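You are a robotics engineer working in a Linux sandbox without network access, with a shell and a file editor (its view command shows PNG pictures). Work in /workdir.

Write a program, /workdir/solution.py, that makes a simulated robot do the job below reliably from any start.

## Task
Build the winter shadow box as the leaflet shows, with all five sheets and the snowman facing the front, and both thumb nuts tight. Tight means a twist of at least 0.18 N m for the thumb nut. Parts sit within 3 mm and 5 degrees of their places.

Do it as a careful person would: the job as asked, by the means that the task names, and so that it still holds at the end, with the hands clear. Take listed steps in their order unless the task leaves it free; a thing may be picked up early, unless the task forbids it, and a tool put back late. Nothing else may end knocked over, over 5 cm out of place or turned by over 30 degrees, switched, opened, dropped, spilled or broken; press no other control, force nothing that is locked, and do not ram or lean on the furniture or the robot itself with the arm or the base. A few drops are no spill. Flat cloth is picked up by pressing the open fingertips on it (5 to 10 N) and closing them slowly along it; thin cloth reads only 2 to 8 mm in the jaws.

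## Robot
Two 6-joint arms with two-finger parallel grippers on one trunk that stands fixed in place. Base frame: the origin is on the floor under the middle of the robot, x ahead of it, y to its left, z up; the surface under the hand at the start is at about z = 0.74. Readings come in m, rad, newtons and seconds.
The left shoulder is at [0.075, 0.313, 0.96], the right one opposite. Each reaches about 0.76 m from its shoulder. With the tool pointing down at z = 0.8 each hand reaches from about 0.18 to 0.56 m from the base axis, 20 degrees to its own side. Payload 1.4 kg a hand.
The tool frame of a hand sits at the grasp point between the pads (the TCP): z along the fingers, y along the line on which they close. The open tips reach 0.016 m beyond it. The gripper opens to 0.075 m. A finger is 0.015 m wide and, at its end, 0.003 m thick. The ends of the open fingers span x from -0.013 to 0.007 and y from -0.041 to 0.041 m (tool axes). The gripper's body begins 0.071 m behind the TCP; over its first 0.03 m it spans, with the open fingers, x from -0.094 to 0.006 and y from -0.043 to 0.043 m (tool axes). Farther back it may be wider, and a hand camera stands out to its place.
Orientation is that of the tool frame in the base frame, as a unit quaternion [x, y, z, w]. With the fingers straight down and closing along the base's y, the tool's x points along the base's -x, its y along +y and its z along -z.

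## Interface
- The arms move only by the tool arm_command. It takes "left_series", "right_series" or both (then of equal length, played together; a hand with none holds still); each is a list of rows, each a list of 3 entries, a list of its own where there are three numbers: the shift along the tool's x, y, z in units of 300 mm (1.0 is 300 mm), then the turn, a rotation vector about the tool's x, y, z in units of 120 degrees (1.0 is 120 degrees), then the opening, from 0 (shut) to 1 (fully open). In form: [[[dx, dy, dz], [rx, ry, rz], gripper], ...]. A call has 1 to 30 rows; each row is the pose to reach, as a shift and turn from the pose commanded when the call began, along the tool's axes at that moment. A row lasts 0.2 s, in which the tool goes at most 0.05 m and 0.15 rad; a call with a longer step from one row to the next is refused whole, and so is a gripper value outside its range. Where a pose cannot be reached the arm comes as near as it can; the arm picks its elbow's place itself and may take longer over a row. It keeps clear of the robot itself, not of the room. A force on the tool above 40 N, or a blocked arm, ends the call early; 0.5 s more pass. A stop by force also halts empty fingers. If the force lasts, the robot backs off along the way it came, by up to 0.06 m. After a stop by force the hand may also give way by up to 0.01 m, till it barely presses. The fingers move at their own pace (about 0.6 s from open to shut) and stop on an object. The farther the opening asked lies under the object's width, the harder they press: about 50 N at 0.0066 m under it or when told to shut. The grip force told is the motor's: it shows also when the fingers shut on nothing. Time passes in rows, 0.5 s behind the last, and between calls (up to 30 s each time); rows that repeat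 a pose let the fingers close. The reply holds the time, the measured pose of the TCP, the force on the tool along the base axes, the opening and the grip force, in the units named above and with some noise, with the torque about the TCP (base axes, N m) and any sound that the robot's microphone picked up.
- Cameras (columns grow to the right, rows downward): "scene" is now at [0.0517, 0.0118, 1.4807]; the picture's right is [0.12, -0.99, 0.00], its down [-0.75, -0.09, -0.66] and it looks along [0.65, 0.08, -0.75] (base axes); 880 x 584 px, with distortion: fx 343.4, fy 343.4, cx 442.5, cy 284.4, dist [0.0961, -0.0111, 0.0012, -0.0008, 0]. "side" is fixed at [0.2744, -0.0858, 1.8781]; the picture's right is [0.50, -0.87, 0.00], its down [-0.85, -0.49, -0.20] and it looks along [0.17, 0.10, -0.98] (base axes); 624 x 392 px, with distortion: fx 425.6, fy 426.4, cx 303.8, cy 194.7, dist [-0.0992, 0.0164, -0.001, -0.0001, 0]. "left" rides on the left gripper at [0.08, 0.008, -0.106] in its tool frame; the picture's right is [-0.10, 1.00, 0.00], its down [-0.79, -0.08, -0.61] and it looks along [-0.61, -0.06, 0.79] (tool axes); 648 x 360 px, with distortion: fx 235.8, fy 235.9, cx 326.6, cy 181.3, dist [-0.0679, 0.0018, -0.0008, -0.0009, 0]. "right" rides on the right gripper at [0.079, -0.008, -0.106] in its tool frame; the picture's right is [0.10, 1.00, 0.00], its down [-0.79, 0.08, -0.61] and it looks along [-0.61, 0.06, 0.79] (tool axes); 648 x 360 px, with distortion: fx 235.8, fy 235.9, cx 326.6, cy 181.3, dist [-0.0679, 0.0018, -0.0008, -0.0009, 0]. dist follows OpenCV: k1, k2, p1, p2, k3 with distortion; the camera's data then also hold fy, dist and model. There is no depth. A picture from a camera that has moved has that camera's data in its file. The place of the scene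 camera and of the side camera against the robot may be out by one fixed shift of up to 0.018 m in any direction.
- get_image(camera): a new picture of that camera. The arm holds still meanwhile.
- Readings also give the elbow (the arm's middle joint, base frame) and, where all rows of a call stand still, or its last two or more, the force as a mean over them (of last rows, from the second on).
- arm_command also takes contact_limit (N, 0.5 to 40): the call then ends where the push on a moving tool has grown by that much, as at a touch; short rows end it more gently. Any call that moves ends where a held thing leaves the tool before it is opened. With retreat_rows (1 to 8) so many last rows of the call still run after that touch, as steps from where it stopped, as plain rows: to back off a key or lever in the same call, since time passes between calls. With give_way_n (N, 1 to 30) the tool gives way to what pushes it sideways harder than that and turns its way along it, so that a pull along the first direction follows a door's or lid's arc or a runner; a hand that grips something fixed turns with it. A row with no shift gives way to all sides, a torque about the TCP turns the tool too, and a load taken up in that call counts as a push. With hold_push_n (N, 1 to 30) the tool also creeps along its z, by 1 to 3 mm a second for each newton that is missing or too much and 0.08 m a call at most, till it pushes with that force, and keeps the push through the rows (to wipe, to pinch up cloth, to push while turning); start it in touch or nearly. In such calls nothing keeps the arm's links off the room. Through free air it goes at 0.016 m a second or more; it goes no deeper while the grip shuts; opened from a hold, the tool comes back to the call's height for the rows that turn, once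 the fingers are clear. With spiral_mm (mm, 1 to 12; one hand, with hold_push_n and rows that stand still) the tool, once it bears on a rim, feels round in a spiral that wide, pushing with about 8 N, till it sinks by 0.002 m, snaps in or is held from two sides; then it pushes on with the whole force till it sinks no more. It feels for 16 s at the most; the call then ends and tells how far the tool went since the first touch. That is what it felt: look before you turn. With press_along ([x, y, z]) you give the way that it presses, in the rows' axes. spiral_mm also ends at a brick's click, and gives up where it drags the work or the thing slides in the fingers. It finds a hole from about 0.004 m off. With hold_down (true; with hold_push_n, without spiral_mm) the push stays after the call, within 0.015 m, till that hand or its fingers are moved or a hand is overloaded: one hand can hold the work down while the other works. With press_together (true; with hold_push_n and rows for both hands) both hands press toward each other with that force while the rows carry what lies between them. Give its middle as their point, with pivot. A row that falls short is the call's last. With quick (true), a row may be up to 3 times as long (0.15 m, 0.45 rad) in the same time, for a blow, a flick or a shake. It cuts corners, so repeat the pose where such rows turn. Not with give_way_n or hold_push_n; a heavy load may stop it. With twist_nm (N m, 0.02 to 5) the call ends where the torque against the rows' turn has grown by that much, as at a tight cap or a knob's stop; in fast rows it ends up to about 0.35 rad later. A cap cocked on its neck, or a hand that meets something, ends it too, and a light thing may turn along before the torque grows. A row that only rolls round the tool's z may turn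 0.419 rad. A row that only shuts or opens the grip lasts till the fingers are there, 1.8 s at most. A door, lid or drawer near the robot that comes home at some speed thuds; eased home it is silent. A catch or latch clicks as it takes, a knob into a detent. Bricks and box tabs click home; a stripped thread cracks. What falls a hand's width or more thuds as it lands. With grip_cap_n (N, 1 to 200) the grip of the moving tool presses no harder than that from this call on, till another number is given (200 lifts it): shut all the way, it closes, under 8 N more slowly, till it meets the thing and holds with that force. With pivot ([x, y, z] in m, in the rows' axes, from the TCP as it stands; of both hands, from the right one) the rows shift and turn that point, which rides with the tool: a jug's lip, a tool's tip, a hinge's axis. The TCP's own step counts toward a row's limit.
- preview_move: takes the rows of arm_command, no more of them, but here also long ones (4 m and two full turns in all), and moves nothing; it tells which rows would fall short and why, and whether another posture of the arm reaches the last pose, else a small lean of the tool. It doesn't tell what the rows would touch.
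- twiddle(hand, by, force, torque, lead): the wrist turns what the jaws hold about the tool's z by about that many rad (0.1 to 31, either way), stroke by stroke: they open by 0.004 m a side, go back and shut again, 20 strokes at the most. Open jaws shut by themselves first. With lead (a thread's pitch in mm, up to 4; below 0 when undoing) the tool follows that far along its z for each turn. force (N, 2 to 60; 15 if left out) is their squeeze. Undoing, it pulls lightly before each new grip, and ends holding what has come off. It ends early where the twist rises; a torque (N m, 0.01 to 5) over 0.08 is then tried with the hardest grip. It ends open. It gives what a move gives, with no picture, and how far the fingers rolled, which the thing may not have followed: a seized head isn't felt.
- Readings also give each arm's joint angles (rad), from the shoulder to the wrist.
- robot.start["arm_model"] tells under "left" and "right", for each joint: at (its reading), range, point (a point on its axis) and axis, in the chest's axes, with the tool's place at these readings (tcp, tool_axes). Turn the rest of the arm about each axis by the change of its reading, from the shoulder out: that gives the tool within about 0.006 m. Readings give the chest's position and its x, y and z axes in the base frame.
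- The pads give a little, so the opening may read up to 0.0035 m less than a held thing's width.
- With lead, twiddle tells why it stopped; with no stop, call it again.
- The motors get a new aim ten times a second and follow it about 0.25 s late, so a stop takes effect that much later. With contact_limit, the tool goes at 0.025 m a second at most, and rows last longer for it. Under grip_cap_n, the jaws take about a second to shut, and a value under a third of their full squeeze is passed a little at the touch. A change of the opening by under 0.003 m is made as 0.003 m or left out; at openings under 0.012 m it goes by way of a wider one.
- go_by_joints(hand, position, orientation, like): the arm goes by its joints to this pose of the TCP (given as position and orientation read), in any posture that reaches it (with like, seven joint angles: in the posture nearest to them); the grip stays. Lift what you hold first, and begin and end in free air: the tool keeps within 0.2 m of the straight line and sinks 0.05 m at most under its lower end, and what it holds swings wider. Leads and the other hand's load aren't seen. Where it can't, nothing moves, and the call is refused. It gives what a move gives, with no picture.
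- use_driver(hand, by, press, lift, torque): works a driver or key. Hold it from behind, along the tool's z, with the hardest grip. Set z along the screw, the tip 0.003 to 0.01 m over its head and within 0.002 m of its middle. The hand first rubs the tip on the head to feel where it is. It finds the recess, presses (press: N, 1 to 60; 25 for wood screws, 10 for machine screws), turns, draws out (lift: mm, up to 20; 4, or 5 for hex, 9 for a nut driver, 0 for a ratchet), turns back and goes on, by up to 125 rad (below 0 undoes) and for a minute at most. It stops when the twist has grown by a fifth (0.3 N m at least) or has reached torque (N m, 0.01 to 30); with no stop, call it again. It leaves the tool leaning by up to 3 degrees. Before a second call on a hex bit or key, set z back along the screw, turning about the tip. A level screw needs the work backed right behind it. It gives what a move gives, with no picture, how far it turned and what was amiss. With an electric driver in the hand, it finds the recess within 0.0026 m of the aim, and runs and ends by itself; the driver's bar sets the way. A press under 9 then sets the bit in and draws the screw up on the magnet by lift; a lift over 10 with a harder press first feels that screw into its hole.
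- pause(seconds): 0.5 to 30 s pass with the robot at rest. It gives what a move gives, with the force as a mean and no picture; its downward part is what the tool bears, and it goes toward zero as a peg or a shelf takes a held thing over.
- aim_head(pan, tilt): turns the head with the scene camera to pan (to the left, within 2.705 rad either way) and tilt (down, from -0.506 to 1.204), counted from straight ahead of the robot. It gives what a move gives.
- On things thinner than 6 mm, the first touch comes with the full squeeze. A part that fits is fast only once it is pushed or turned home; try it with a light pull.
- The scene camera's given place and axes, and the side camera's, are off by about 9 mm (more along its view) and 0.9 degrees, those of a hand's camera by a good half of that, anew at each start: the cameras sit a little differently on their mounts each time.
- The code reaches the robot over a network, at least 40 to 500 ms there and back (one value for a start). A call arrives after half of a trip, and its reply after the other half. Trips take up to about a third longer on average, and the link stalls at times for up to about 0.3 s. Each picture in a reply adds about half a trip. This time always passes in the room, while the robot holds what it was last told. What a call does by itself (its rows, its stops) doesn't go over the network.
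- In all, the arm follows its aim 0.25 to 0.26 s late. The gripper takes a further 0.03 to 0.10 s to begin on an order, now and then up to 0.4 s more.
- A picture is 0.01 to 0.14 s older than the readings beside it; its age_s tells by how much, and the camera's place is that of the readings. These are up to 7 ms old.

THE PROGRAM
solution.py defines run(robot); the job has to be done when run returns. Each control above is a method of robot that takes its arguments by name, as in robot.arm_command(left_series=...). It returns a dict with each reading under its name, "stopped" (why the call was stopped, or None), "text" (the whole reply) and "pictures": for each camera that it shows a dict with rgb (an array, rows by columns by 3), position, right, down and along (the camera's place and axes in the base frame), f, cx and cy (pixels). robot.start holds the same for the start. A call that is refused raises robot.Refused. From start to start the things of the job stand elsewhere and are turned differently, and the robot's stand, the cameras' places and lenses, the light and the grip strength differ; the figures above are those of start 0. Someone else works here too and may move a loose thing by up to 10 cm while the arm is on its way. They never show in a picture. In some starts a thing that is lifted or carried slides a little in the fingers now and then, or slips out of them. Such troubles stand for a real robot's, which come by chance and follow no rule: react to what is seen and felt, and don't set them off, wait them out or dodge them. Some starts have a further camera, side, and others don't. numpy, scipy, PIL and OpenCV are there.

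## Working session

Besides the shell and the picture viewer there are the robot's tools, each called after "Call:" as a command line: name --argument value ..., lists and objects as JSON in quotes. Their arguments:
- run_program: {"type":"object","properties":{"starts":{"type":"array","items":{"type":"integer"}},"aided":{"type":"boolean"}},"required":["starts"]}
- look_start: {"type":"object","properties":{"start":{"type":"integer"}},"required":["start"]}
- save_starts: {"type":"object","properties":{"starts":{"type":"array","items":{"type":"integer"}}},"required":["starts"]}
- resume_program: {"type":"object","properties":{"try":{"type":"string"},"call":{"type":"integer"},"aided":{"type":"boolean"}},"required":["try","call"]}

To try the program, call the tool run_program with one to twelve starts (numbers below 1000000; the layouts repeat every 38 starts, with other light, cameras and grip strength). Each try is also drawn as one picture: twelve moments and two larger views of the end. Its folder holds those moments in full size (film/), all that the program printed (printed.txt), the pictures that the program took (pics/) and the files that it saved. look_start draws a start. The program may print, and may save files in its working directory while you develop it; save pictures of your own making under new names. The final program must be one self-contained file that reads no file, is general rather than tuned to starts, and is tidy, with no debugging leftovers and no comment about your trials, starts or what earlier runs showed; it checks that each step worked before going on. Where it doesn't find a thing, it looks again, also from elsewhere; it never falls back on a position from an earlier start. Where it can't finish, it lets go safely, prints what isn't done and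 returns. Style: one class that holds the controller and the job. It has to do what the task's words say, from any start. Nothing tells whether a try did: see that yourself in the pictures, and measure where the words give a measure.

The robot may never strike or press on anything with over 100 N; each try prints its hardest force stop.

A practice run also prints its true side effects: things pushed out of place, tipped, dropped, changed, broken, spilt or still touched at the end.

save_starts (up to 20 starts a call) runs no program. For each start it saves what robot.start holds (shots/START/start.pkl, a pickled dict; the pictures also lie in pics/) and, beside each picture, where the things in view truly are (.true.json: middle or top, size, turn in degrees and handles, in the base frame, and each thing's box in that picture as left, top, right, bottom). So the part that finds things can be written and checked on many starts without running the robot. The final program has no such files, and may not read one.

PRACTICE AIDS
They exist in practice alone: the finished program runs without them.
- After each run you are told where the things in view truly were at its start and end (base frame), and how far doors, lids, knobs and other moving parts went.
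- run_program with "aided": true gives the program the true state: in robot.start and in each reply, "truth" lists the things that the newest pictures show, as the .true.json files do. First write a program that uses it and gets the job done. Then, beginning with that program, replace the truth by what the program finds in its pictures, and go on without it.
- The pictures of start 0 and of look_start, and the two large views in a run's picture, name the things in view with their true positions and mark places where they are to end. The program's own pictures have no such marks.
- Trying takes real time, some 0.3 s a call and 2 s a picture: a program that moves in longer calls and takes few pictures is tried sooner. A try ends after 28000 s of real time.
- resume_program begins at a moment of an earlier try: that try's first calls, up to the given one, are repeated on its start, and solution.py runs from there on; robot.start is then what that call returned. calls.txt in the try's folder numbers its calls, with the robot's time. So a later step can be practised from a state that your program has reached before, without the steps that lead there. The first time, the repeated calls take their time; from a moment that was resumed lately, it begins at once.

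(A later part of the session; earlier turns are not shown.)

```bash
cd /workdir && head -c 7500 runs/017_start0/printed.txt; cat > t28.py <<'E'
from lib import *
import sys
run=sys.argv[1]; ims=[]
for k in eval(sys.argv[2]):
    b,v=from_pic(run,k); im=v.rgb.copy()
    if len(sys.argv)>3:
        name=sys.argv[3]; T=b.where(name); o=moved(T,PARTS[name].outline(apply(inv(T),v.pose[:3,3])))[:,:3]
        im=draw(v,o,1.5) if 0 else cv2.resize(im,None,fx=1.5,fy=1.5)
        for u in project(v,o): im[int(np.clip(u[1]*1.5,0,im.shape[0]-1)),int(np.clip(u[0]*1.5,0,im.shape[1]-1))]=255,0,0
    ims.append(im)
save('a',grid(ims,min(2,len(ims))))
E
python3 t28.py 017_start0 "[30,34]" fir
```

```text
[35 p0] DBG sight right 0.0 0.84 180 [-1.5 -2.4 -1.  -5.3 -0.8  1.8]
DBG refit snowman 0.86 145 [-0.6  0.2  0.3] TRUE [-0.5  0.3 -0.6] yaw -125 vs -9.4 tilt 0 vs 0
DBG face 0.24 246 245 0.32
DBG face turn -114.4 TRUE [-0.5  0.3 -0.6] yaw -125 vs -123.7 tilt 0 vs 0
DBG plan snowman 0.41 right 0.044 [ -55. -333.    9.] yaw 60 pitch 25 yaw 3 pitch 25
[38 p1] DBG refit snowman 0.82 156 [0.7 0.4 0.9] TRUE [-1.2 -0.1 -1.5] yaw -125 vs -123.7 tilt 0 vs 0
[41 p2] DBG refit snowman 0.87 152 [-0.6  0.5  0.4] TRUE [-0.6 -0.6 -1.9] yaw -125 vs -123.7 tilt 0 vs 0
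DBG at grasp [ 0.2 -1.1 -1.1  1.7  1.7 -4.5]
DBG gripped 0.0249 [2.3 0.6 1.6 0.1 4.8 3.2]
[46 p3] DBG held snowman 0.83 109 [ 0.1  0.2 -0.  -2.2  5.   0.7] TRUE [-1.3  0.7 -1.4] yaw 179 vs -179.6 tilt 1 vs 1
DBG sight right 0.0 0.9 258 [-0.4 -2.1  0.4 -5.1 -3.4  3.3]
DBG hover [ 4.2 -0.2  3.8 -0.2 -9.4  0.7]
DBG lowered [ 0.9 -0.4  0.   0.1 -1.5 -0.1]
[59 p4] DBG sight right 0.0 0.85 344 [-0.9 -0.6 -1.4 -2.7  4.5  1.7]
DBG refit snowman 0.83 146 [-2.3  0.6 -0. ] TRUE [ 0.3  0.4 -0.5] yaw 178 vs 180.0 tilt 0 vs 0
DBG face 0.22 357 358 0.5
DBG face turn -2.1 TRUE [ 0.3  0.4 -0.5] yaw 178 vs 177.9 tilt 0 vs 0

=== cleared call 59 clock 102.8 cpu 2
[63 p5] DBG sight left 0.0 0.62 351 [  2.9   0.8   0.4  -9.3 -21.3  -5.6]
DBG sight left 0.03 0.79 396 [ 2.7  0.8  1.5 -0.1 -7.5 -5.3]
[67 p6] DBG sight right 0.0 0.86 277 [ 1.3  0.4  0.9  1.3 -5.8 -1.2]
DBG walls [0.0224, 0.0224]
[94 p7] DBG sight left 0.15 0.76 593 [ 1.5 -1.3 -0.2 -0.4  1.2  0.6]
[96 p8] DBG sight left 0.15 0.85 495 [-0.7  0.4 -1.  -0.9  2.2 -2.5]
[99 p9] DBG sight right 0.15 0.82 657 [-0.4  0.  -0.7 -0.8  3.8 -3.1]
[101 p10] DBG sight right 0.15 0.93 498 [ 0.  -1.  -1.1 -3.7  3.1  0.1]
[103 p11] DBG sight scene 0.07 0.88 766 [ 1.1  9.2 16.2 -0.   1.4 11.1]
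DBG find roof scene [(0.99, 0.96, False), (0.53, 0.35, False)]
DBG find snowman scene [(0.6, 0.73, False), (0.43, 0.61, True)]
DBG find fir scene [(0.66, 0.77, False), (0.52, 0.42, False)]
DBG find first nut scene [(0.86, 0.98, False)]
DBG find second nut scene [(0.85, 0.97, False)]

=== pulled call 103 clock 186.5 cpu 9
[106 p12] DBG sight right 0.0 0.84 323 [ 0.2  0.1 -0.6  0.2  5.5  1.5]
DBG refit snowman 0.85 148 [-2.8  3.2 -0.1] TRUE [-0.1 -0.1 -0.4] yaw 179 vs 7.4 tilt 0 vs 0
DBG face 0.21 171 171 0.48
DBG face turn 171.2 TRUE [-0.1 -0.1 -0.4] yaw 179 vs 178.7 tilt 0 vs 0
DBG plan snowman 0.17 right 0.044 [-54.  40.  21.] yaw 45 pitch 35 yaw 46 pitch 35
[109 p13] DBG refit snowman 0.92 158 [2.1 1.9 0.3] TRUE [-2.2 -2.  -0.8] yaw 179 vs 178.7 tilt 0 vs 0
[116 p14] DBG refit snowman 0.89 161 [-0.9 -0.   0.1] TRUE [-1.3 -2.  -0.9] yaw 179 vs 178.7 tilt 0 vs 0
DBG at grasp [  4.2   2.6   1.3 -12.2  10.7   8.6]
DBG gripped 0.0249 [ 4.7  2.6  1.7 -6.2 11.5  7.8]
[122 p15] DBG held snowman 0.69 127 [  0.1   0.1  -0.7 -10.7  10.8   7.1] TRUE [-1.9 -1.5 -0. ] yaw -180 vs -180.0 tilt 1 vs 2
DBG face 0.17 6 99 0.3
DBG face turn 7.3 TRUE [-1.9 -1.5 -0. ] yaw -180 vs -172.6 tilt 1 vs 2
DBG sight right 0.0 0.69 211 [ 1.1  1.2 -0.   1.7 -0.8  0.3]
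DBG sight right 0.03 0.78 304 [ 1.2  1.2  0.   2.8 -0.8 -0.9]
DBG hover [-0.2  0.4  7.4  3.1  1.4 -5.6]
DBG lowered [-0.3 -0.1  1.8 -2.7  1.6 -0.8]
[135 p16] DBG sight right 0.0 0.8 447 [-0.2 -0.6  0.  -2.1 -1.3 -1.4]
DBG refit snowman 0.82 155 [-1.3  0.1 -0.5] TRUE [ 1.   0.3 -2.2] yaw 173 vs 180.0 tilt 0 vs 0
DBG face 0.22 353 353 0.46
DBG face turn -7.0 TRUE [ 1.   0.3 -2.2] yaw 173 vs 173.0 tilt 0 vs 0
DBG end snowman [   0.9   -0.8    1.7   -4.2    2.5 -122. ]

=== snowman call 135 clock 244.6 cpu 12
[138 p17] DBG sight right 0.0 0.74 303 [-2.6 -2.9  1.1  9.7  4.9  1. ]
DBG sight right 0.03 0.89 427 [-0.9 -0.8 -1.7 -1.4  6.8  2.8]
DBG refit fir 0.84 123 [-0.9  1.   0.7] TRUE [-0.5  0.5 -0.8] yaw -74 vs 7.5 tilt 0 vs 0
DBG plan fir 0.06 left 0.046 [-54. -45.  21.] yaw -60 pitch 35 yaw -48 pitch 35
[143 p18] DBG refit fir 0.45 130 [  6.9 -10.4  -0.6] TRUE [-7.3 11.  -0.2] yaw -74 vs 7.5 tilt 0 vs 0
[144 p19] DBG sight scene 0.07 0.58 224 [ 5.6 10.5  9.3 14.1  6.1 11.8]
DBG find fir scene [(0.43, 0.69, False)]
[148 p20] DBG sight scene 0.07 0.91 634 [ 3.4  9.2 15.9  0.9  0.7 11.7]
DBG find fir scene [(0.65, 0.77, False), (0.53, 0.5, False)]
[151 p21] DBG sight right 0.0 0.85 297 [-0.9 -0.3 -1.  -1.1  7.9  2.2]
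DBG refit fir 0.8 123 [0.  0.9 0.8] TRUE [-0.8  0.4 -0.9] yaw -74 vs 7.5 tilt 0 vs 0
DBG plan fir 0.06 left 0.046 [-54. -45.  21.] yaw -60 pitch 35 yaw -48 pitch 35
[156 p22] DBG refit fir 0.41 130 [  5.2 -11.7  -0.8] TRUE [-5.8 12.2 -0.1] yaw -74 vs 7.5 tilt 0 vs 0
[158 p23] DBG sight scene 0.07 0.61 218 [-0.3  8.9 17.5 -1.5  5.   3.3]
DBG find fir scene [(0.43, 0.55, False)]
[162 p24] DBG sight scene 0.07 0.93 634 [ 3.3  9.2 16.   1.1  0.8 11.8]
DBG find fir scene [(0.65, 0.81, False), (0.53, 0.59, False)]
[165 p25] DBG sight right 0.0 0.85 290 [-1.4 -0.8 -0.2 -1.8  8.7  1.6]
DBG refit fir 0.84 123 [0.2 1.5 0.8] TRUE [-1.   0.  -0.9] yaw -74 vs 7.5 tilt 0 vs 0
DBG plan fir 0.06 left 0.046 [-54. -45.  21.] yaw -60 pitch 35 yaw -48 pitch 35
[170 p26] DBG refit fir 0.53 130 [  5.2 -10.6  -0.5] TRUE [-6.  10.7 -0.4] yaw -74 vs 7.5 tilt 0 vs 0
[172 p27] DBG sight scene 0.07 0.65 215 [ 1.2  8.9 16.2  0.4  0.9 12.4]
DBG find fir scene [(0.43, 0.67, False)]
[176 p28] DBG sight scene 0.07 0.91 634 [ 3.4  9.2 16.   1.   0.8 11.6]
DBG find fir scene [(0.65, 0.8, False), (0.53, 0.48, False)]
[179 p29] DBG sight right 0.0 0.83 296 [-0.9 -0.4 -0.3 -1.9  6.4  1.9]
DBG refit fir 0.81 124 [0.2 1.1 0.8] TRUE [-1.   0.2 -0.9] yaw -74 vs 3.5 tilt 0 vs 0
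DBG plan fir 0.07 left 0.046 [-54. -45.  21.] yaw -60 pitch 35 yaw -44 pitch 35
[184 p30] DBG refit fir 0.53 129 [  6.4 -10.4  -0.5] TRUE [-7.2 10.7 -0.3] yaw -74 vs 3.4 tilt 0 vs 0
[186 p31] DBG sight scene 0.07 0.6 220 [ 5.  10.3  9.8 13.1  7.3 11.6]
DBG find fir scene [(0.43, 0.63, False)]
[190 p32] DBG sight scene 0.07 0.92 634 [ 3.3  9.2 15.9  1.2  1.  11.7]
DBG find fir scene [(0.65, 0.8, False), (0.53, 0.51, False)]
[193 p33] DBG sight right 0.0 0.84 297 [-0.9 -0.2 -0.  -1.1  6.1  3.1]
DBG refit fir 0.83 123 [0.3 1.4 0.8] TRUE [-1.   0.1 -0.9] yaw -74 vs 7.4 tilt 0 vs 0
DBG plan fir 0.06 left 0.046 [-54. -45.  21.] yaw -60 pitch 35 yaw -48 pitch 35
[198 p34] DBG refit fir 0.44 130 [  4.9 -11.1  -0.6] TRUE [-5.7 11.3 -0.3] yaw -74 vs 7.4 tilt 0 vs 0
[200 p35] DBG sight scene 0.07 0.61 220 [ 1.4  9.  16.   0.2  0.  11.9]
DBG find fir scene [(0.42, 0.7, False)]
[204 p36] DBG sight scene 0.07 0.91 634 [ 3.3  9.1 16.   0.9  0.8 11.3]
DBG find fir scene [(0.65, 0.8, False), (0.54, 0.51, False)]
[207 p37] DBG sight right 0.0 0.83 295 [-0.4 -0.7 -0.2 -0.7  7.7  0.7]
DBG refit fir 0.77 124 [0.  0.9 0.8] TRUE [-0.9  0.3 -1. ] yaw -74 vs -8.6 tilt 0 vs 0
DBG plan fir 0.07 left 0.046 [-54. -45.  21.] yaw -60 pitch 35 yaw -52 pitch 35
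[212 p38] DBG refit fir 0.46 128 [  5.1 -10.9  -0.6] TRUE [-5.9 11.3 -0.3] yaw -74 vs -8.6 tilt 0 vs 0
[214 p39] DBG sight scene 0.07 0.56 224 [ 3.4  9.6 12.4  7.7  4.2 11.7]
DBG find fir scene [(0.43, 0.63, False)]
[218 p40] DBG sight scene 0.07 0.92 633 [ 3.3  9.1 16.   0.8  0.9 11.5]
DBG find fir scene [(0.65, 0.8, False), (0.54, 0.58, False)]
[221 p41] DBG sight right 0.0 0.87 294 [-0.7 -0.6 -0.3 -2.3  5.6  0.8]
DBG refit fir 0.84 124 [0.1 1.1 0.9] TRUE [-0.9  0.2 -1. ] yaw -74 vs -8.6 tilt 0 vs 0
Traceback (most recent call last):
  File "solution.py", line 1759, in run
    try: body(b)
         ~~~~^^^
  File "solution.py", line 1769, in body
    b.fit_figure(name); b.mark(name)
    ~~~~~~~~~~~~^
```

View /workdir/v/a.png

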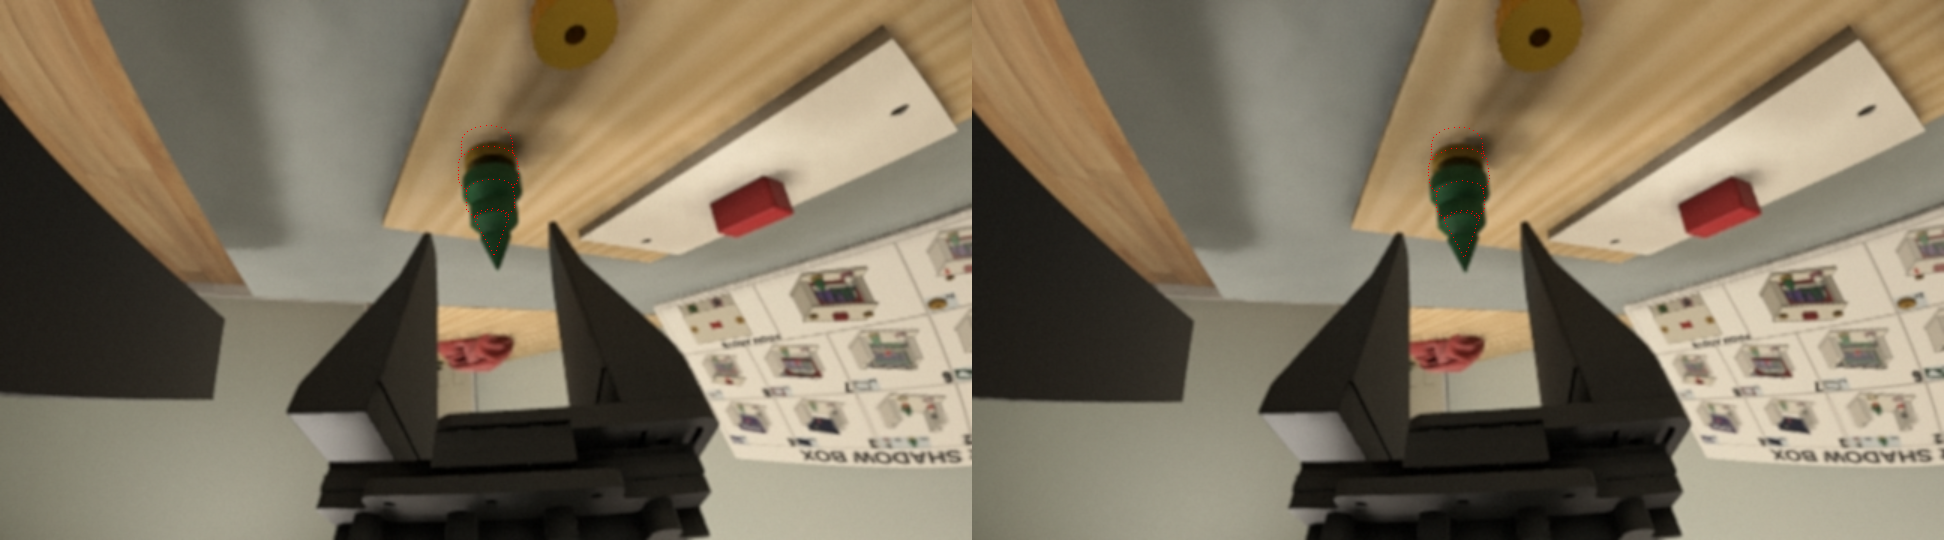

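```bash
cd /workdir && cat > t29.py <<'E'
from lib import *
import sys
def scene_outline(b):
    items=[(PARTS[n],inv(b.box)@b.where(n)) for n in b.things if b.things[n].hand is None and n not in SLOTS]
    def outline(eye): return np.vstack([box_outline(eye),BOARD_OUTLINE]+[moved(T,p.outline(apply(inv(T),eye))) for p,T in items])
    return outline
for k in eval(sys.argv[2]):
    b,v=from_pic(sys.argv[1],k)
    if v.camera=='scene': continue
    ol=scene_outline(b); box=b.box; solids=b.solids(*[n for n in b.things if n not in SLOTS])
    o=ol(apply(inv(box),v.pose[:3,3]))
    fits=[fit_pose([v],ol,s@box,[.02]*3+[.08]*3,own=moved_solids(inv(box),solids),reaches=(8,6,4,3,2,2)) for s in swings(v,moved(box,o),solids,.07)+[np.eye(4)]]
    f=max(fits,key=lambda f:f.match); true=box@inv(f.pose)@v.pose
    tool=b.tool(v.camera); tt=true@inv(v.pose)@tool
    _,slope=b.box_in_camera(v.camera); P=slope@b.doubt@slope.T
    r=apply(inv(box),tool[:3,3]); J=np.c_[np.eye(3),-np.array([[0,-r[2],r[1]],[r[2],0,-r[0]],[-r[1],r[0],0]])]
    print(k,v.camera,round(f.match,2),f.count,'tool',(tool[:3,3]*1000).round(),'err',(tt[:3,3]-tool[:3,3])*1000,logm(tt[:3,:3]@tool[:3,:3].T)*1000,'sd',np.sqrt(np.diag(J@P@J.T))*1000,'q',b.joints(v.camera).round(2).tolist())
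E
python3 t29.py 017_start0 "list(range(0,19))+[22,26]"
```

```text
0 right 0.78 784 tool [ 518. -299.  846.] err [ 1.6  1.4 -1.5] [8.3 0.8 1.3] sd [2.4 1.2 1.6] q [-0.02, 0.88, 1.13, 0.98, 1.56, 0.01]
1 right 0.79 661 tool [ 528. -322.  822.] err [ 0.2  1.2 -2.4] [ 3.7 -1.4  3.1] sd [1.  0.8 0.9] q [-0.12, 0.83, 1.34, 0.81, 1.18, -1.12]
2 right 0.67 633 tool [ 534. -316.  797.] err [ 0.8 -0.1 -0.7] [-1.4  5.   1.7] sd [1.1 0.8 0.9] q [-0.11, 0.88, 1.35, 0.74, 1.16, -1.11]
3 right 0.75 733 tool [ 504. -289.  801.] err [ 0.2  0.9 -2.3] [ 5.3 -1.1  0.4] sd [1.3 0.7 0.9] q [0.0, 0.66, 1.74, 0.33, 1.54, -0.05]
4 right 0.78 940 tool [ 489. -280.  847.] err [ 0.3 -0.2 -0.7] [ 5.7 -6.2  0.5] sd [0.6 0.5 0.6] q [0.03, 0.75, 1.36, 0.89, 1.58, 0.01]
5 left 0.71 614 tool [500. 122. 810.] err [-2.4 -1.2 -1.2] [0.2 6.  4.9] sd [1.8 1.2 1. ] q [0.48, 0.57, 1.94, -0.03, 1.87, 0.38]
6 right 0.76 801 tool [503. -30. 810.] err [-0.9 -0.2 -0.9] [ 0.9  0.8 -0.2] sd [0.7 0.5 0.5] q [0.61, 0.75, 1.64, 0.14, 1.95, 0.48]
7 left 0.64 1121 tool [332.  60. 934.] err [-1.1  2.4 -0.7] [ -0.8   2.  -13.9] sd [5.  5.6 0.7] q [0.71, 0.44, 1.46, 1.17, 1.6, 0.36]
8 left 0.67 700 tool [354.  88. 935.] err [ 0.1 -0.7  0.9] [ 1.  -2.3  2.2] sd [0.7 0.7 0.5] q [0.67, 0.44, 1.47, 1.17, 1.54, -0.38]
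9 right 0.69 927 tool [340.  39. 930.] err [-0.3 -0.3  0.6] [ 0.7 -2.8  2.2] sd [0.6 1.  0.4] q [0.81, 0.82, 0.9, 1.37, 1.59, 0.48]
10 right 0.87 554 tool [355.  12. 931.] err [-0.7  0.3  1. ] [ 3.  -3.  -0.5] sd [0.5 0.5 0.4] q [0.79, 0.79, 0.95, 1.34, 1.53, -0.23]
12 right 0.69 914 tool [ 316. -282.  845.] err [-1.2 -1.1  0.2] [ 1.2 -4.9  0.2] sd [0.7 0.5 0.8] q [0.04, 0.16, 2.25, 0.6, 1.57, 0.02]
13 right 0.74 978 tool [ 320. -303.  820.] err [-1.5 -1.  -0.8] [-1.9 -3.3 -1.3] sd [0.6 0.6 0.6] q [-0.23, 0.04, 2.57, 0.21, 1.08, -0.91]
14 right 0.65 927 tool [ 326. -294.  793.] err [-0.3 -1.2  0.1] [-3.9 -1.5 -0.2] sd [0.7 0.5 0.7] q [-0.19, 0.16, 2.59, 0.04, 1.09, -0.86]
15 right 0.72 353 tool [323.  77. 811.] err [-1.3 -1.1  0.3] [-4.7  2.5 -0.6] sd [0.5 0.6 0.4] q [0.95, 0.58, 1.89, 0.1, 1.63, 0.14]
16 right 0.73 1062 tool [297.  96. 856.] err [-0.   0.3 -0.1] [ 1.7 -0.9  1.2] sd [0.4 0.4 0.3] q [1.03, 0.74, 1.34, 0.9, 1.84, 1.01]
17 right 0.73 1026 tool [ 289. -217.  847.] err [-0.9 -0.1  2. ] [-0.7 -4.3 -2.5] sd [0.4 0.3 0.5] q [0.31, 0.09, 2.32, 0.59, 1.58, 0.07]
18 left 0.72 423 tool [ 299. -198.  821.] err [-2.5  2.5 -5.6] [11.1  0.3 -7.2] sd [1.5 0.7 1.4] q [1.15, 0.85, 1.34, 0.35, 1.63, 0.08]
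22 left 0.67 422 tool [ 300. -198.  821.] err [-1.3  2.3 -5.9] [10.7 -1.  -4.6] sd [1.5 0.7 1.4] q [1.15, 0.85, 1.34, 0.36, 1.62, 0.08]
26 left 0.64 425 tool [ 301. -197.  821.] err [-1.   2.3 -5.9] [ 8.2 -2.2 -3.2] sd [1.5 0.7 1.4] q [1.15, 0.85, 1.35, 0.35, 1.62, 0.08]
```

```bash
cd /workdir && cat > t30.py <<'E'
from lib import *
import sys
from t29h import scene_outline
data=[]
for run,ks in (('016_start0',range(1,20)),('017_start0',range(0,42))):
  for k in ks:
    b,v=from_pic(run,k)
    if v.camera=='scene': continue
    # true layout
    B=pose((.563,.038,.74)) if run=='016_start0' or k<7 else pose((.3874,.0391,.74))
    fr=[t for t in b.robot.truth if 'box frame' in t['name']]
    if fr: B=pose((*fr[0]['centre'][:2],.74),rz((fr[0]['yaw']+90)*DEG))
    items=[]
    for t in b.robot.truth:
        p={'wooden snowman figure':SNOWMAN,'wooden fir figure':FIR,'shadow box roof':ROOF,'thumb nut':NUT}.get(t['name'])
        if p and t['tilt']<1: items.append((p,inv(B)@pose(np.array(t['centre'])-[0,0,t['size'][2]/2],rz((t['yaw']-90)*DEG))))
    def ol(eye): return np.vstack([box_outline(eye),BOARD_OUTLINE]+[moved(T,p.outline(apply(inv(T),eye))) for p,T in items])
    box=b.box; solids=b.solids(*[n for n in b.things if n not in SLOTS]); o=ol(apply(inv(box),v.pose[:3,3]))
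    fits=[fit_pose([v],ol,s@box,[.02]*3+[.08]*3,own=moved_solids(inv(box),solids),reaches=(8,6,4,3,2,2)) for s in swings(v,moved(box,o),solids,.1)+[np.eye(4)]]
    f=max(fits,key=lambda f:f.match); a=b.arms[v.camera]
    print(run,k,v.camera,round(f.match,2),f.count,bool(fr))
    if f.match>.6: data.append((run,k,v.camera,a.q,a.play,a.eye,B,inv(v.pose)@f.pose,f.information,b.errors(v.camera).copy()))
pickle.dump(data,open('cal.pkl','wb'))
E
head -6 t29.py > t29h.py; OMP_NUM_THREADS=1 python3 t30.py | tr '\n' ';'
cat > t31.py <<'E'
from lib import *
from scipy.optimize import least_squares
data=pickle.load(open('cal.pkl','rb'))
SP=np.r_[0.012, 0.02, 0.02, 0.06, 0.05, 0.03, [0.7e-3] * 6, [0.015] * 3, [0.02] * 3, [0.005] * 3, [0.008] * 3]
MEAN=np.r_[np.zeros(6), -3e-3, -1.7e-3, -0.5e-3, np.zeros(15)]
def grav(h,q):
    T,P,A=skeleton(h,q); ms=[(1,(P[1]+P[2])/2,1.0),(2,(P[2]+P[3])/2,1.0),(3,P[4],.5),(5,apply(T,(-.03,0,-.1)),.9)]
    return np.array([sum(np.cross(c-P[j],[0,0,-9.8*m])@A[j] for l,c,m in ms if l>=j) for j in range(6)])
for h in SIDE:
  D=[d for d in data if d[2]==h]
  for mode in ('plain','grav','fixedmount','fixedmount+grav'):
    sp=np.r_[SP,np.array([0,2,2,10,10,10])*1e-3*('grav' in mode)+1e-9]
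    if 'fixed' in mode: sp[12:18]=1e-6
    def miss(x):
        e=(x[:24]+MEAN).reshape(4,6); sh=pose(SHOULDER*[1,SIDE[h],1]); out=[]
        for run,k,_,q,play,eye,B,seen,info,_ in D:
            T=sh@twist(e[2])@inv(sh)@forward(h,q+e[0]+e[1]*play+x[24:]*grav(h,q)); cam=T@eye@twist(e[3])
            m=untwist(inv(inv(cam)@B)@seen); N=2*np.linalg.inv(info+np.eye(6))+np.diag([.5*MM]*3+[.002]*3)**2
            tt=B@inv(seen)@inv(cam)@T
            out.append((np.linalg.solve(np.linalg.cholesky(N),m),tt[:3,3]-T[:3,3]))
        return out
    r=least_squares(lambda u:np.r_[np.concatenate([m[0] for m in miss(u*sp)]),u],np.zeros(30),loss='soft_l1',f_scale=2)
    x=r.x*sp; E=np.array([m[1] for m in miss(x)])*1000
    print(h,mode,len(D),round(r.cost,1),'rms',np.sqrt((E**2).mean(0)),'max',np.abs(E).max(0)); print('   ',(x[:6]*1000).round(),(x[12:18]*1000).round(1),(x[18:24]*1000).round(1),(x[24:]*1000).round(2))
E
OMP_NUM_THREADS=1 python3 t31.py
```

```text
016_start0 1 left 0.81 790 False;016_start0 2 left 0.58 915 True;016_start0 3 left 0.83 699 True;016_start0 4 left 0.74 1229 True;016_start0 5 left 0.83 913 True;016_start0 6 left 0.84 680 True;016_start0 7 right 0.83 869 False;016_start0 8 right 0.83 887 True;016_start0 9 right 0.83 884 True;016_start0 10 right 0.86 657 True;016_start0 11 right 0.88 666 True;016_start0 12 right 0.78 1186 True;016_start0 13 right 0.85 806 True;016_start0 14 right 0.89 662 True;016_start0 15 right 0.78 783 True;016_start0 16 right 0.84 432 True;016_start0 17 right 0.76 328 True;016_start0 18 right 0.79 1009 True;016_start0 19 right 0.67 463 True;017_start0 0 right 0.79 777 True;017_start0 1 right 0.82 649 True;017_start0 2 right 0.75 625 True;017_start0 3 right 0.73 729 True;017_start0 4 right 0.78 925 True;017_start0 5 left 0.69 609 True;017_start0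 6 right 0.71 789 True;017_start0 7 left 0.71 1102 True;017_start0 8 left 0.77 696 True;017_start0 9 right 0.79 927 True;017_start0 10 right 0.89 556 True;017_start0 12 right 0.77 895 True;017_start0 13 right 0.74 948 True;017_start0 14 right 0.74 897 True;017_start0 15 right 0.75 354 True;017_start0 16 right 0.78 1034 True;017_start0 17 right 0.77 1011 True;017_start0 18 left 0.65 421 True;017_start0 21 right 0.76 997 True;017_start0 22 left 0.69 419 True;017_start0 25 right 0.76 984 True;017_start0 26 left 0.65 421 True;017_start0 29 right 0.75 998 True;017_start0 30 left 0.64 425 True;017_start0 33 right 0.77 1000 True;017_start0 34 left 0.65 428 True;017_start0 37 right 0.76 995 True;017_start0 38 left 0.67 427 True;017_start0 41 right 0.75 995 True;left plain 14 37.4 rms [0.8  0.65 0.43] max [2.24 1.73 1.05]
    [  1.  22.  -8.  50.  11. -34.] [  9.3  -0.5  -4.    5.3 -17.2  -2.7] [-0.7  6.6  0.7  4.4  2.9  5.5] [ 0. -0.  0.  0.  0.  0.]
left grav 14 27.3 rms [0.61 0.57 0.54] max [1.24 1.87 1.56]
    [  1.  13.  -0.  47.  14. -33.] [  9.5  -0.5  -1.2   2.2 -18.1  -4.1] [-0.3  3.2  3.1  4.3  2.1  4.6] [ 0.    0.89 -1.07  9.05  6.69  1.94]
left fixedmount 14 217.1 rms [1.41 3.85 2.21] max [ 3.51 10.84  3.68]
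    [-17.  45. -25.  36.   6. -58.] [ 0. -0.  0.  0. -0.  0.] [-2.4 11.4 -0.1  1.2  6.1 11.2] [0. 0. 0. 0. 0. 0.]
left fixedmount+grav 14 197.3 rms [1.11 3.46 2.04] max [2.73 9.36 4.15]
    [-16.   6.  -8.  34.   7. -57.] [ 0. -0.  0.  0. -0.  0.] [-2.1 11.8  1.9  4.   6.9 11.9] [-0.    3.33 -1.21 -1.79  9.31  1.08]
right plain 33 69.3 rms [0.5  0.46 0.63] max [1.22 1.01 1.46]
    [  1.  26.  -2. -37.  21. -13.] [ -9.1   1.6  -0.    2.7 -22.8   3.4] [-1.2  0.3 -5.3 -7.2  8.2  5.3] [0. 0. 0. 0. 0. 0.]
right grav 33 44.1 rms [0.41 0.35 0.54] max [1.18 1.01 1.33]
    [  1.  13.   1. -36.  20. -13.] [ -8.9   1.6   0.1   3.4 -22.8   3.4] [-1.3 -0.7 -3.8 -6.4  7.7  5. ] [-0.    0.84 -0.14  5.33  6.97  0.01]
right fixedmount 33 315.8 rms [1.96 1.9  1.37] max [6.   4.76 3.48]
    [  8.  -5.  14. -33.  18. -12.] [-0.  0.  0. -0. -0.  0.] [  1.5  -1.7  -7.9 -17.9   4.5   1.8] [-0. -0.  0.  0.  0.  0.]
right fixedmount+grav 33 274.3 rms [1.77 1.88 1.24] max [5.59 5.52 3.75]
    [  8. -26.  18. -34.  18. -12.] [-0.  0.  0. -0. -0.  0.] [  1.3  -1.8  -6.1 -14.4   4.    1.5] [-0.    1.42  0.61  0.11 -0.84 -0.17]
```

```bash
cd /workdir && cat >> t31.py <<'E'
print()
for h,train in (('left',lambda d:d[0][:3]=='016'),('left',lambda d:d[0][:3]=='016' or d[1]<10),('right',lambda d:d[0][:3]=='016' and d[1]<15)):
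  D=[d for d in data if d[2]==h]; tr=[train(d) for d in D]
  for G in ([0]*6,[0,.85,0,0,0,0],[0,.85,.85,7,7,0],[0,.85,0,7,7,0],[0,1.5,1.5,7,7,0]):
    G=np.array(G)*1e-3; sp=SP
    def miss(x,D):
        e=(x[:24]+MEAN).reshape(4,6); sh=pose(SHOULDER*[1,SIDE[h],1]); out=[]
        for run,k,_,q,play,eye,B,seen,info,_ in D:
            T=sh@twist(e[2])@inv(sh)@forward(h,q+e[0]+e[1]*play+G*grav(h,q)); cam=T@eye@twist(e[3])
            m=untwist(inv(inv(cam)@B)@seen); N=2*np.linalg.inv(info+np.eye(6))+np.diag([.5*MM]*3+[.002]*3)**2
            tt=B@inv(seen)@inv(cam)@T
            out.append((np.linalg.solve(np.linalg.cholesky(N),m),tt[:3,3]-T[:3,3]))
        return out
    Dt=[d for d,t in zip(D,tr) if t]
    r=least_squares(lambda u:np.r_[np.concatenate([m[0] for m in miss(u*sp,Dt)]),u],np.zeros(24),loss='soft_l1',f_scale=2)
    E=np.array([m[1] for m in miss(r.x*sp,[d for d,t in zip(D,tr) if not t])])*1000
    print(h,G*1000,len(Dt),round(r.cost,1),'rms',np.sqrt((E**2).mean(0)),'max',np.abs(E).max(0))
E
OMP_NUM_THREADS=1 python3 t31.py | tail -15
```

```text
left [0. 0. 0. 0. 0. 0.] 5 6.6 rms [1.06 0.58 0.63] max [2.4  0.98 1.07]
left [0.   0.85 0.   0.   0.   0.  ] 5 6.8 rms [1.08 0.45 0.46] max [2.71 0.84 0.65]
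left [0.   0.85 0.85 7.   7.   0.  ] 5 7.0 rms [1.01 0.46 0.24] max [2.06 0.82 0.54]
left [0.   0.85 0.   7.   7.   0.  ] 5 6.8 rms [1.05 0.5  0.31] max [2.26 0.9  0.6 ]
left [0.  1.5 1.5 7.  7.  0. ] 5 7.8 rms [0.96 0.36 0.26] max [2.15 0.64 0.43]
left [0. 0. 0. 0. 0. 0.] 8 15.0 rms [0.54 0.62 0.58] max [1.05 1.09 0.78]
left [0.   0.85 0.   0.   0.   0.  ] 8 13.0 rms [0.54 0.6  0.32] max [1.07 1.05 0.49]
left [0.   0.85 0.85 7.   7.   0.  ] 8 10.6 rms [0.53 0.68 0.4 ] max [1.09 1.11 0.6 ]
left [0.   0.85 0.   7.   7.   0.  ] 8 10.2 rms [0.53 0.6  0.43] max [1.08 1.02 0.62]
left [0.  1.5 1.5 7.  7.  0. ] 8 12.7 rms [0.53 0.74 0.22] max [1.09 1.16 0.37]
right [0. 0. 0. 0. 0. 0.] 8 10.6 rms [0.99 0.99 2.11] max [1.53 2.34 3.49]
right [0.   0.85 0.   0.   0.   0.  ] 8 9.8 rms [0.49 0.58 1.61] max [1.03 1.55 2.57]
right [0.   0.85 0.85 7.   7.   0.  ] 8 10.1 rms [0.44 0.75 1.32] max [0.97 1.45 2.06]
right [0.   0.85 0.   7.   7.   0.  ] 8 10.0 rms [0.35 0.71 1.2 ] max [0.91 1.41 2.04]
right [0.  1.5 1.5 7.  7.  0. ] 8 11.1 rms [0.98 0.99 1.19] max [1.99 1.65 1.76]
```

```bash
cd /workdir && python3 - <<'E'
from ed import sub
sub('a_head.py','''def forward(hand, q):''','''def sag(hand, q):
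    """How far the arm's own weight bends each joint beyond its motor."""
    T, points, axes = skeleton(hand, q)
    masses = [(1, points[1:3].mean(0), 1.0), (2, points[2:4].mean(0), 1.0), (3, points[4], 0.5),
              (5, apply(T, (-0.03, 0, -0.1)), 0.9)]
    return GIVE * sum(np.cross(at - points, [0, 0, -9.8 * mass]) * axes * (np.arange(6) <= link)[:, None]
                      for link, at, mass in masses).sum(1)


def forward(hand, q):''')
sub('a_head.py','''LEVERS =''','''GIVE = np.array([0, 0.9, 0.5, 7, 7, 0]) * 1e-3
LEVERS =''')
sub('e_control.py','''        offsets, play = self.errors(hand)[:2]
        return self.arms[hand].q + offsets + play * self.arms[hand].play
''','''        arm, (offsets, play) = self.arms[hand], self.errors(hand)[:2]
        return arm.q + offsets + sag(hand, arm.q) + play * arm.play
''')
sub('e_control.py','''            result.append(q - offsets + push * (np.where(push > 0, LAG_UP, LAG_DOWN) - play) + arm.strain)''','''            lag = np.where(push > 0, LAG_UP, LAG_DOWN) - play
            result.append(q - offsets - sag(hand, q - offsets) + push * lag + arm.strain)''')
sub('e_control.py','''                self.follow(self.arms[hand], q - self.errors(hand)[0])''','''                self.follow(self.arms[hand], q - self.errors(hand)[0] - sag(hand, q))''')
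E
cat > t32.py <<'E'
from lib import *
import lib,sys,io,contextlib
data={(d[0],d[1]):d for d in pickle.load(open('cal.pkl','rb'))}
seq=[('016_start0',k) for k in range(1,15)]+[('017_start0',k) for k in range(0,23)]
def replay(tag):
    st=None; out={'left':[],'right':[]}; prev=None
    for run,k in seq:
        b,v=from_pic(run,k)
        if v.camera=='scene': continue
        if st is not None:
            shift=b.state[48:50]-prev
            b.state,b.doubt=st
            if np.linalg.norm(shift)>.05: b.state[48:50]+=shift; b.loosen_box(.005,.02)
        prev=from_pic(run,k)[0].state[48:50].copy()
        v.pose=b.tool(v.camera)@b.eye(v.camera); b.mark_robot(v); h=v.camera; e=''
        if (run,k) in data:
            seen=data[run,k][7]; tt=b.box@inv(seen)@inv(v.pose)@b.tool(h); err=(tt[:3,3]-b.tool(h)[:3,3])*1000
            if run[:3]=='017' and k not in(7,): out[h].append(err)
        with contextlib.redirect_stdout(io.StringIO()) as f:
            if (run,k) in (('016_start0',1),('016_start0',7)): b.snap=lambda c:v; b.calibrate_eye(h)
            elif k not in(1,2,13,14,18,22) or run[:3]=='016': b.sight_box(v,search=(run[:3]=='016' and k in(2,3,8,9)) or (run[:3]=='017' and 7<=k<=10))
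        if V: print(run,k,h,err,f.getvalue().strip().replace('\n','|'))
        st=b.state,b.doubt
    for h,E in out.items(): E=np.array(E); print(tag,h,'rms',np.sqrt((E**2).mean(0)),'max',np.abs(E).max(0))
V=len(sys.argv)>1
replay('now')
E
OMP_NUM_THREADS=1 python3 t32.py v
```

```text
016_start0 1 left [-6.6  8.3  4.2] 
016_start0 2 left [-6.6  8.3  4.2] DBG sight left 0.15 0.89 480 [  5.7 -31.7   2.2 -46.7 -22.3  12. ]
016_start0 3 left [0.2 1.2 0.5] DBG sight left 0.15 0.88 551 [-2.4 -1.3 -1.1  2.3  8.3 -6.6]
016_start0 4 left [ 0.1 -0.6 -1.1] DBG sight left 0.0 0.64 468 [-0.3  0.2 -0.  -7.4 -1.8 -4.6]|DBG sight left 0.03 0.75 614 [-0.9  0.9  0.3 -1.8  1.9  4.7]
016_start0 5 left [-0.1 -0.4  0.1] DBG sight left 0.0 0.9 442 [-0.6 -0.2  0.1 -2.1  4.2 -2.4]
016_start0 6 left [ 0.  -0.2 -0.1] DBG sight left 0.0 0.88 484 [-0.4  0.2 -0.   1.4  1.6 -2.9]
016_start0 7 right [-2.5  1.1  4.4] 
016_start0 8 right [-6.4 14.9  8.9] DBG sight right 0.15 0.89 595 [ -3.7 -21.6 -17.1  -9.2  53.4 -31.4]
016_start0 9 right [0.5 0.2 0.1] DBG sight right 0.15 0.88 593 [-0.9 -0.  -0.4 -0.4  2.4  2. ]
016_start0 10 right [ 1.  -2.7  0.2] DBG sight right 0.0 0.88 450 [  0.3   2.6   0.6  -1.9 -11.1   2.8]
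016_start0 11 right [-0.   0.3  0.4] DBG sight right 0.0 0.91 454 [ 0.2 -0.8 -0.4 -1.3 -0.  -3. ]
016_start0 12 right [-1.7 -1.3 -1.1] DBG sight right 0.0 0.71 454 [  0.4   0.3   0.4  -8.4   4.1 -11.4]|DBG sight right 0.03 0.78 599 [ 0.7  0.9  0.1 -0.7  4.3 -1.9]
016_start0 13 right [ 0.4 -0.2 -0.4] DBG sight right 0.0 0.91 445 [-0.9  0.6  0.4 -0.2  1.3  3.9]
016_start0 14 right [-0.   0.4  1. ] DBG sight right 0.0 0.91 486 [-0.4 -0.2 -0.8  0.5  0.3  1.5]
017_start0 0 right [-2.7 -0.3 -2.7] DBG sight right 0.0 0.84 180 [ 2.5 -0.2 -0.2 -3.6 -3.1  1.6]
017_start0 1 right [-0.6  1.3 -2. ] 
017_start0 2 right [-0.4  0.8 -1.7] 
017_start0 3 right [-0.5  0.5 -2.3] DBG sight right 0.0 0.89 258 [-0.4 -1.5  0.2 -4.7 -3.4  3. ]
017_start0 4 right [-0.5 -0.1 -0.6] DBG sight right 0.0 0.85 344 [-0.2 -0.1 -0.9 -1.6  2.4  2. ]
017_start0 5 left [-3.2 -0.8 -0.5] DBG sight left 0.0 0.42 343 [ -0.7   0.    1.   -3.6 -12.   -4.8]|DBG sight left 0.03 0.78 396 [ 3.   0.5  0.9  0.6 -4.6 -5.8]
017_start0 6 right [-0.8 -0.7 -0.7] DBG sight right 0.0 0.87 277 [ 0.7  0.9  0.2 -0.  -3.6 -1.3]
017_start0 7 left [-2.4  1.  -0.2] DBG sight left 0.15 0.76 593 [ 2.6 -1.7  0.1 -1.7 -2.2  1.2]
017_start0 8 left [ 0.4 -0.7  0.5] DBG sight left 0.15 0.85 496 [-0.3  0.1 -0.4 -2.2 -1.4 -3. ]
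017_start0 9 right [-0.5 -1.5 -0.6] DBG sight right 0.15 0.82 653 [ 0.6  1.6  0.4  2.3  0.7 -3.6]
017_start0 10 right [0.  0.5 0. ] DBG sight right 0.15 0.93 501 [ 0.1 -0.5 -0.2  0.5 -0.6  1.5]
017_start0 12 right [-1.5 -0.2 -1.9] DBG sight right 0.0 0.84 323 [ 1.1  0.2  1.8  1.3 -1.8  1.2]
017_start0 13 right [-1.4 -1.  -1.1] 
017_start0 14 right [-1.  -1.1 -1.2] 
017_start0 15 right [-0.1 -0.6 -0.4] DBG sight right 0.0 0.71 212 [ 0.1  0.6  0.4  1.1 -1.3 -0.2]|DBG sight right 0.03 0.78 308 [ 0.2  0.7  0.4  2.2 -1.3 -1.3]
017_start0 16 right [-0.4  0.2 -1.3] DBG sight right 0.0 0.79 447 [-0.2 -0.1  0.5 -0.1 -1.4 -1.7]
017_start0 17 right [-0.7  0.3 -0.1] DBG sight right 0.0 0.86 310 [-1.  -0.1 -0.4  1.7  3.1  3.1]
017_start0 18 left [-1.5  1.1 -3.7] 
017_start0 21 right [-1.1 -0.2 -0.7] DBG sight right 0.0 0.85 300 [ 0.1  0.4 -0.   1.   0.3  2.3]
017_start0 22 left [-0.8  1.4 -3.4] 
now left rms [1.8 1.1 2.6] max [3.2 1.4 3.7]
now right rms [1.  0.8 1.4] max [2.7 1.5 2.7]
```

```bash
cd /workdir && cp src/c_vision.py /tmp/c0.py && cp src/f_look.py /tmp/f0.py && t(){ echo "== $1"; OMP_NUM_THREADS=1 python3 t32.py; cp /tmp/c0.py src/c_vision.py; cp /tmp/f0.py src/f_look.py; }
sed -i 's/^    if span:$/    if True:/' src/c_vision.py; sed -i 's/fit.match > 0.74/fit.match > 0.66/' src/f_look.py; t full
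sed -i 's/^    if span:$/    if True:/; s/np.vstack(\[outline, BOARD_OUTLINE\])/np.vstack([outline, BOARD_OUTLINE[:168]])/' src/c_vision.py; sed -i 's/fit.match > 0.74/fit.match > 0.66/' src/f_look.py; t norails
sed -i 's/self.learn(measure, 0.3 \* np/self.learn(measure, 30 * np/' src/f_look.py; t weakeye
sed -i 's/^    if span:$/    if True:/' src/c_vision.py; sed -i 's/fit.match > 0.74/fit.match > 0.66/; s/self.learn(measure, 0.3 \* np/self.learn(measure, 30 * np/' src/f_look.py; t full_weakeye
```

```text
== full
now left rms [1.8 1.  2.6] max [3.2 1.4 3.8]
now right rms [1.1 0.7 1.4] max [3.3 1.4 2.7]
== norails
now left rms [1.8 0.9 2.2] max [3.2 1.2 3.2]
now right rms [1.1 0.7 1.4] max [3.4 1.5 2.7]
== weakeye
now left rms [1.7 0.4 1.6] max [2.7 0.6 2.4]
now right rms [1.  0.7 1.4] max [2.7 1.3 2.7]
== full_weakeye
now left rms [1.9 0.4 2. ] max [3.  0.5 2.9]
now right rms [1.1 0.6 1.4] max [3.3 1.2 2.7]
```

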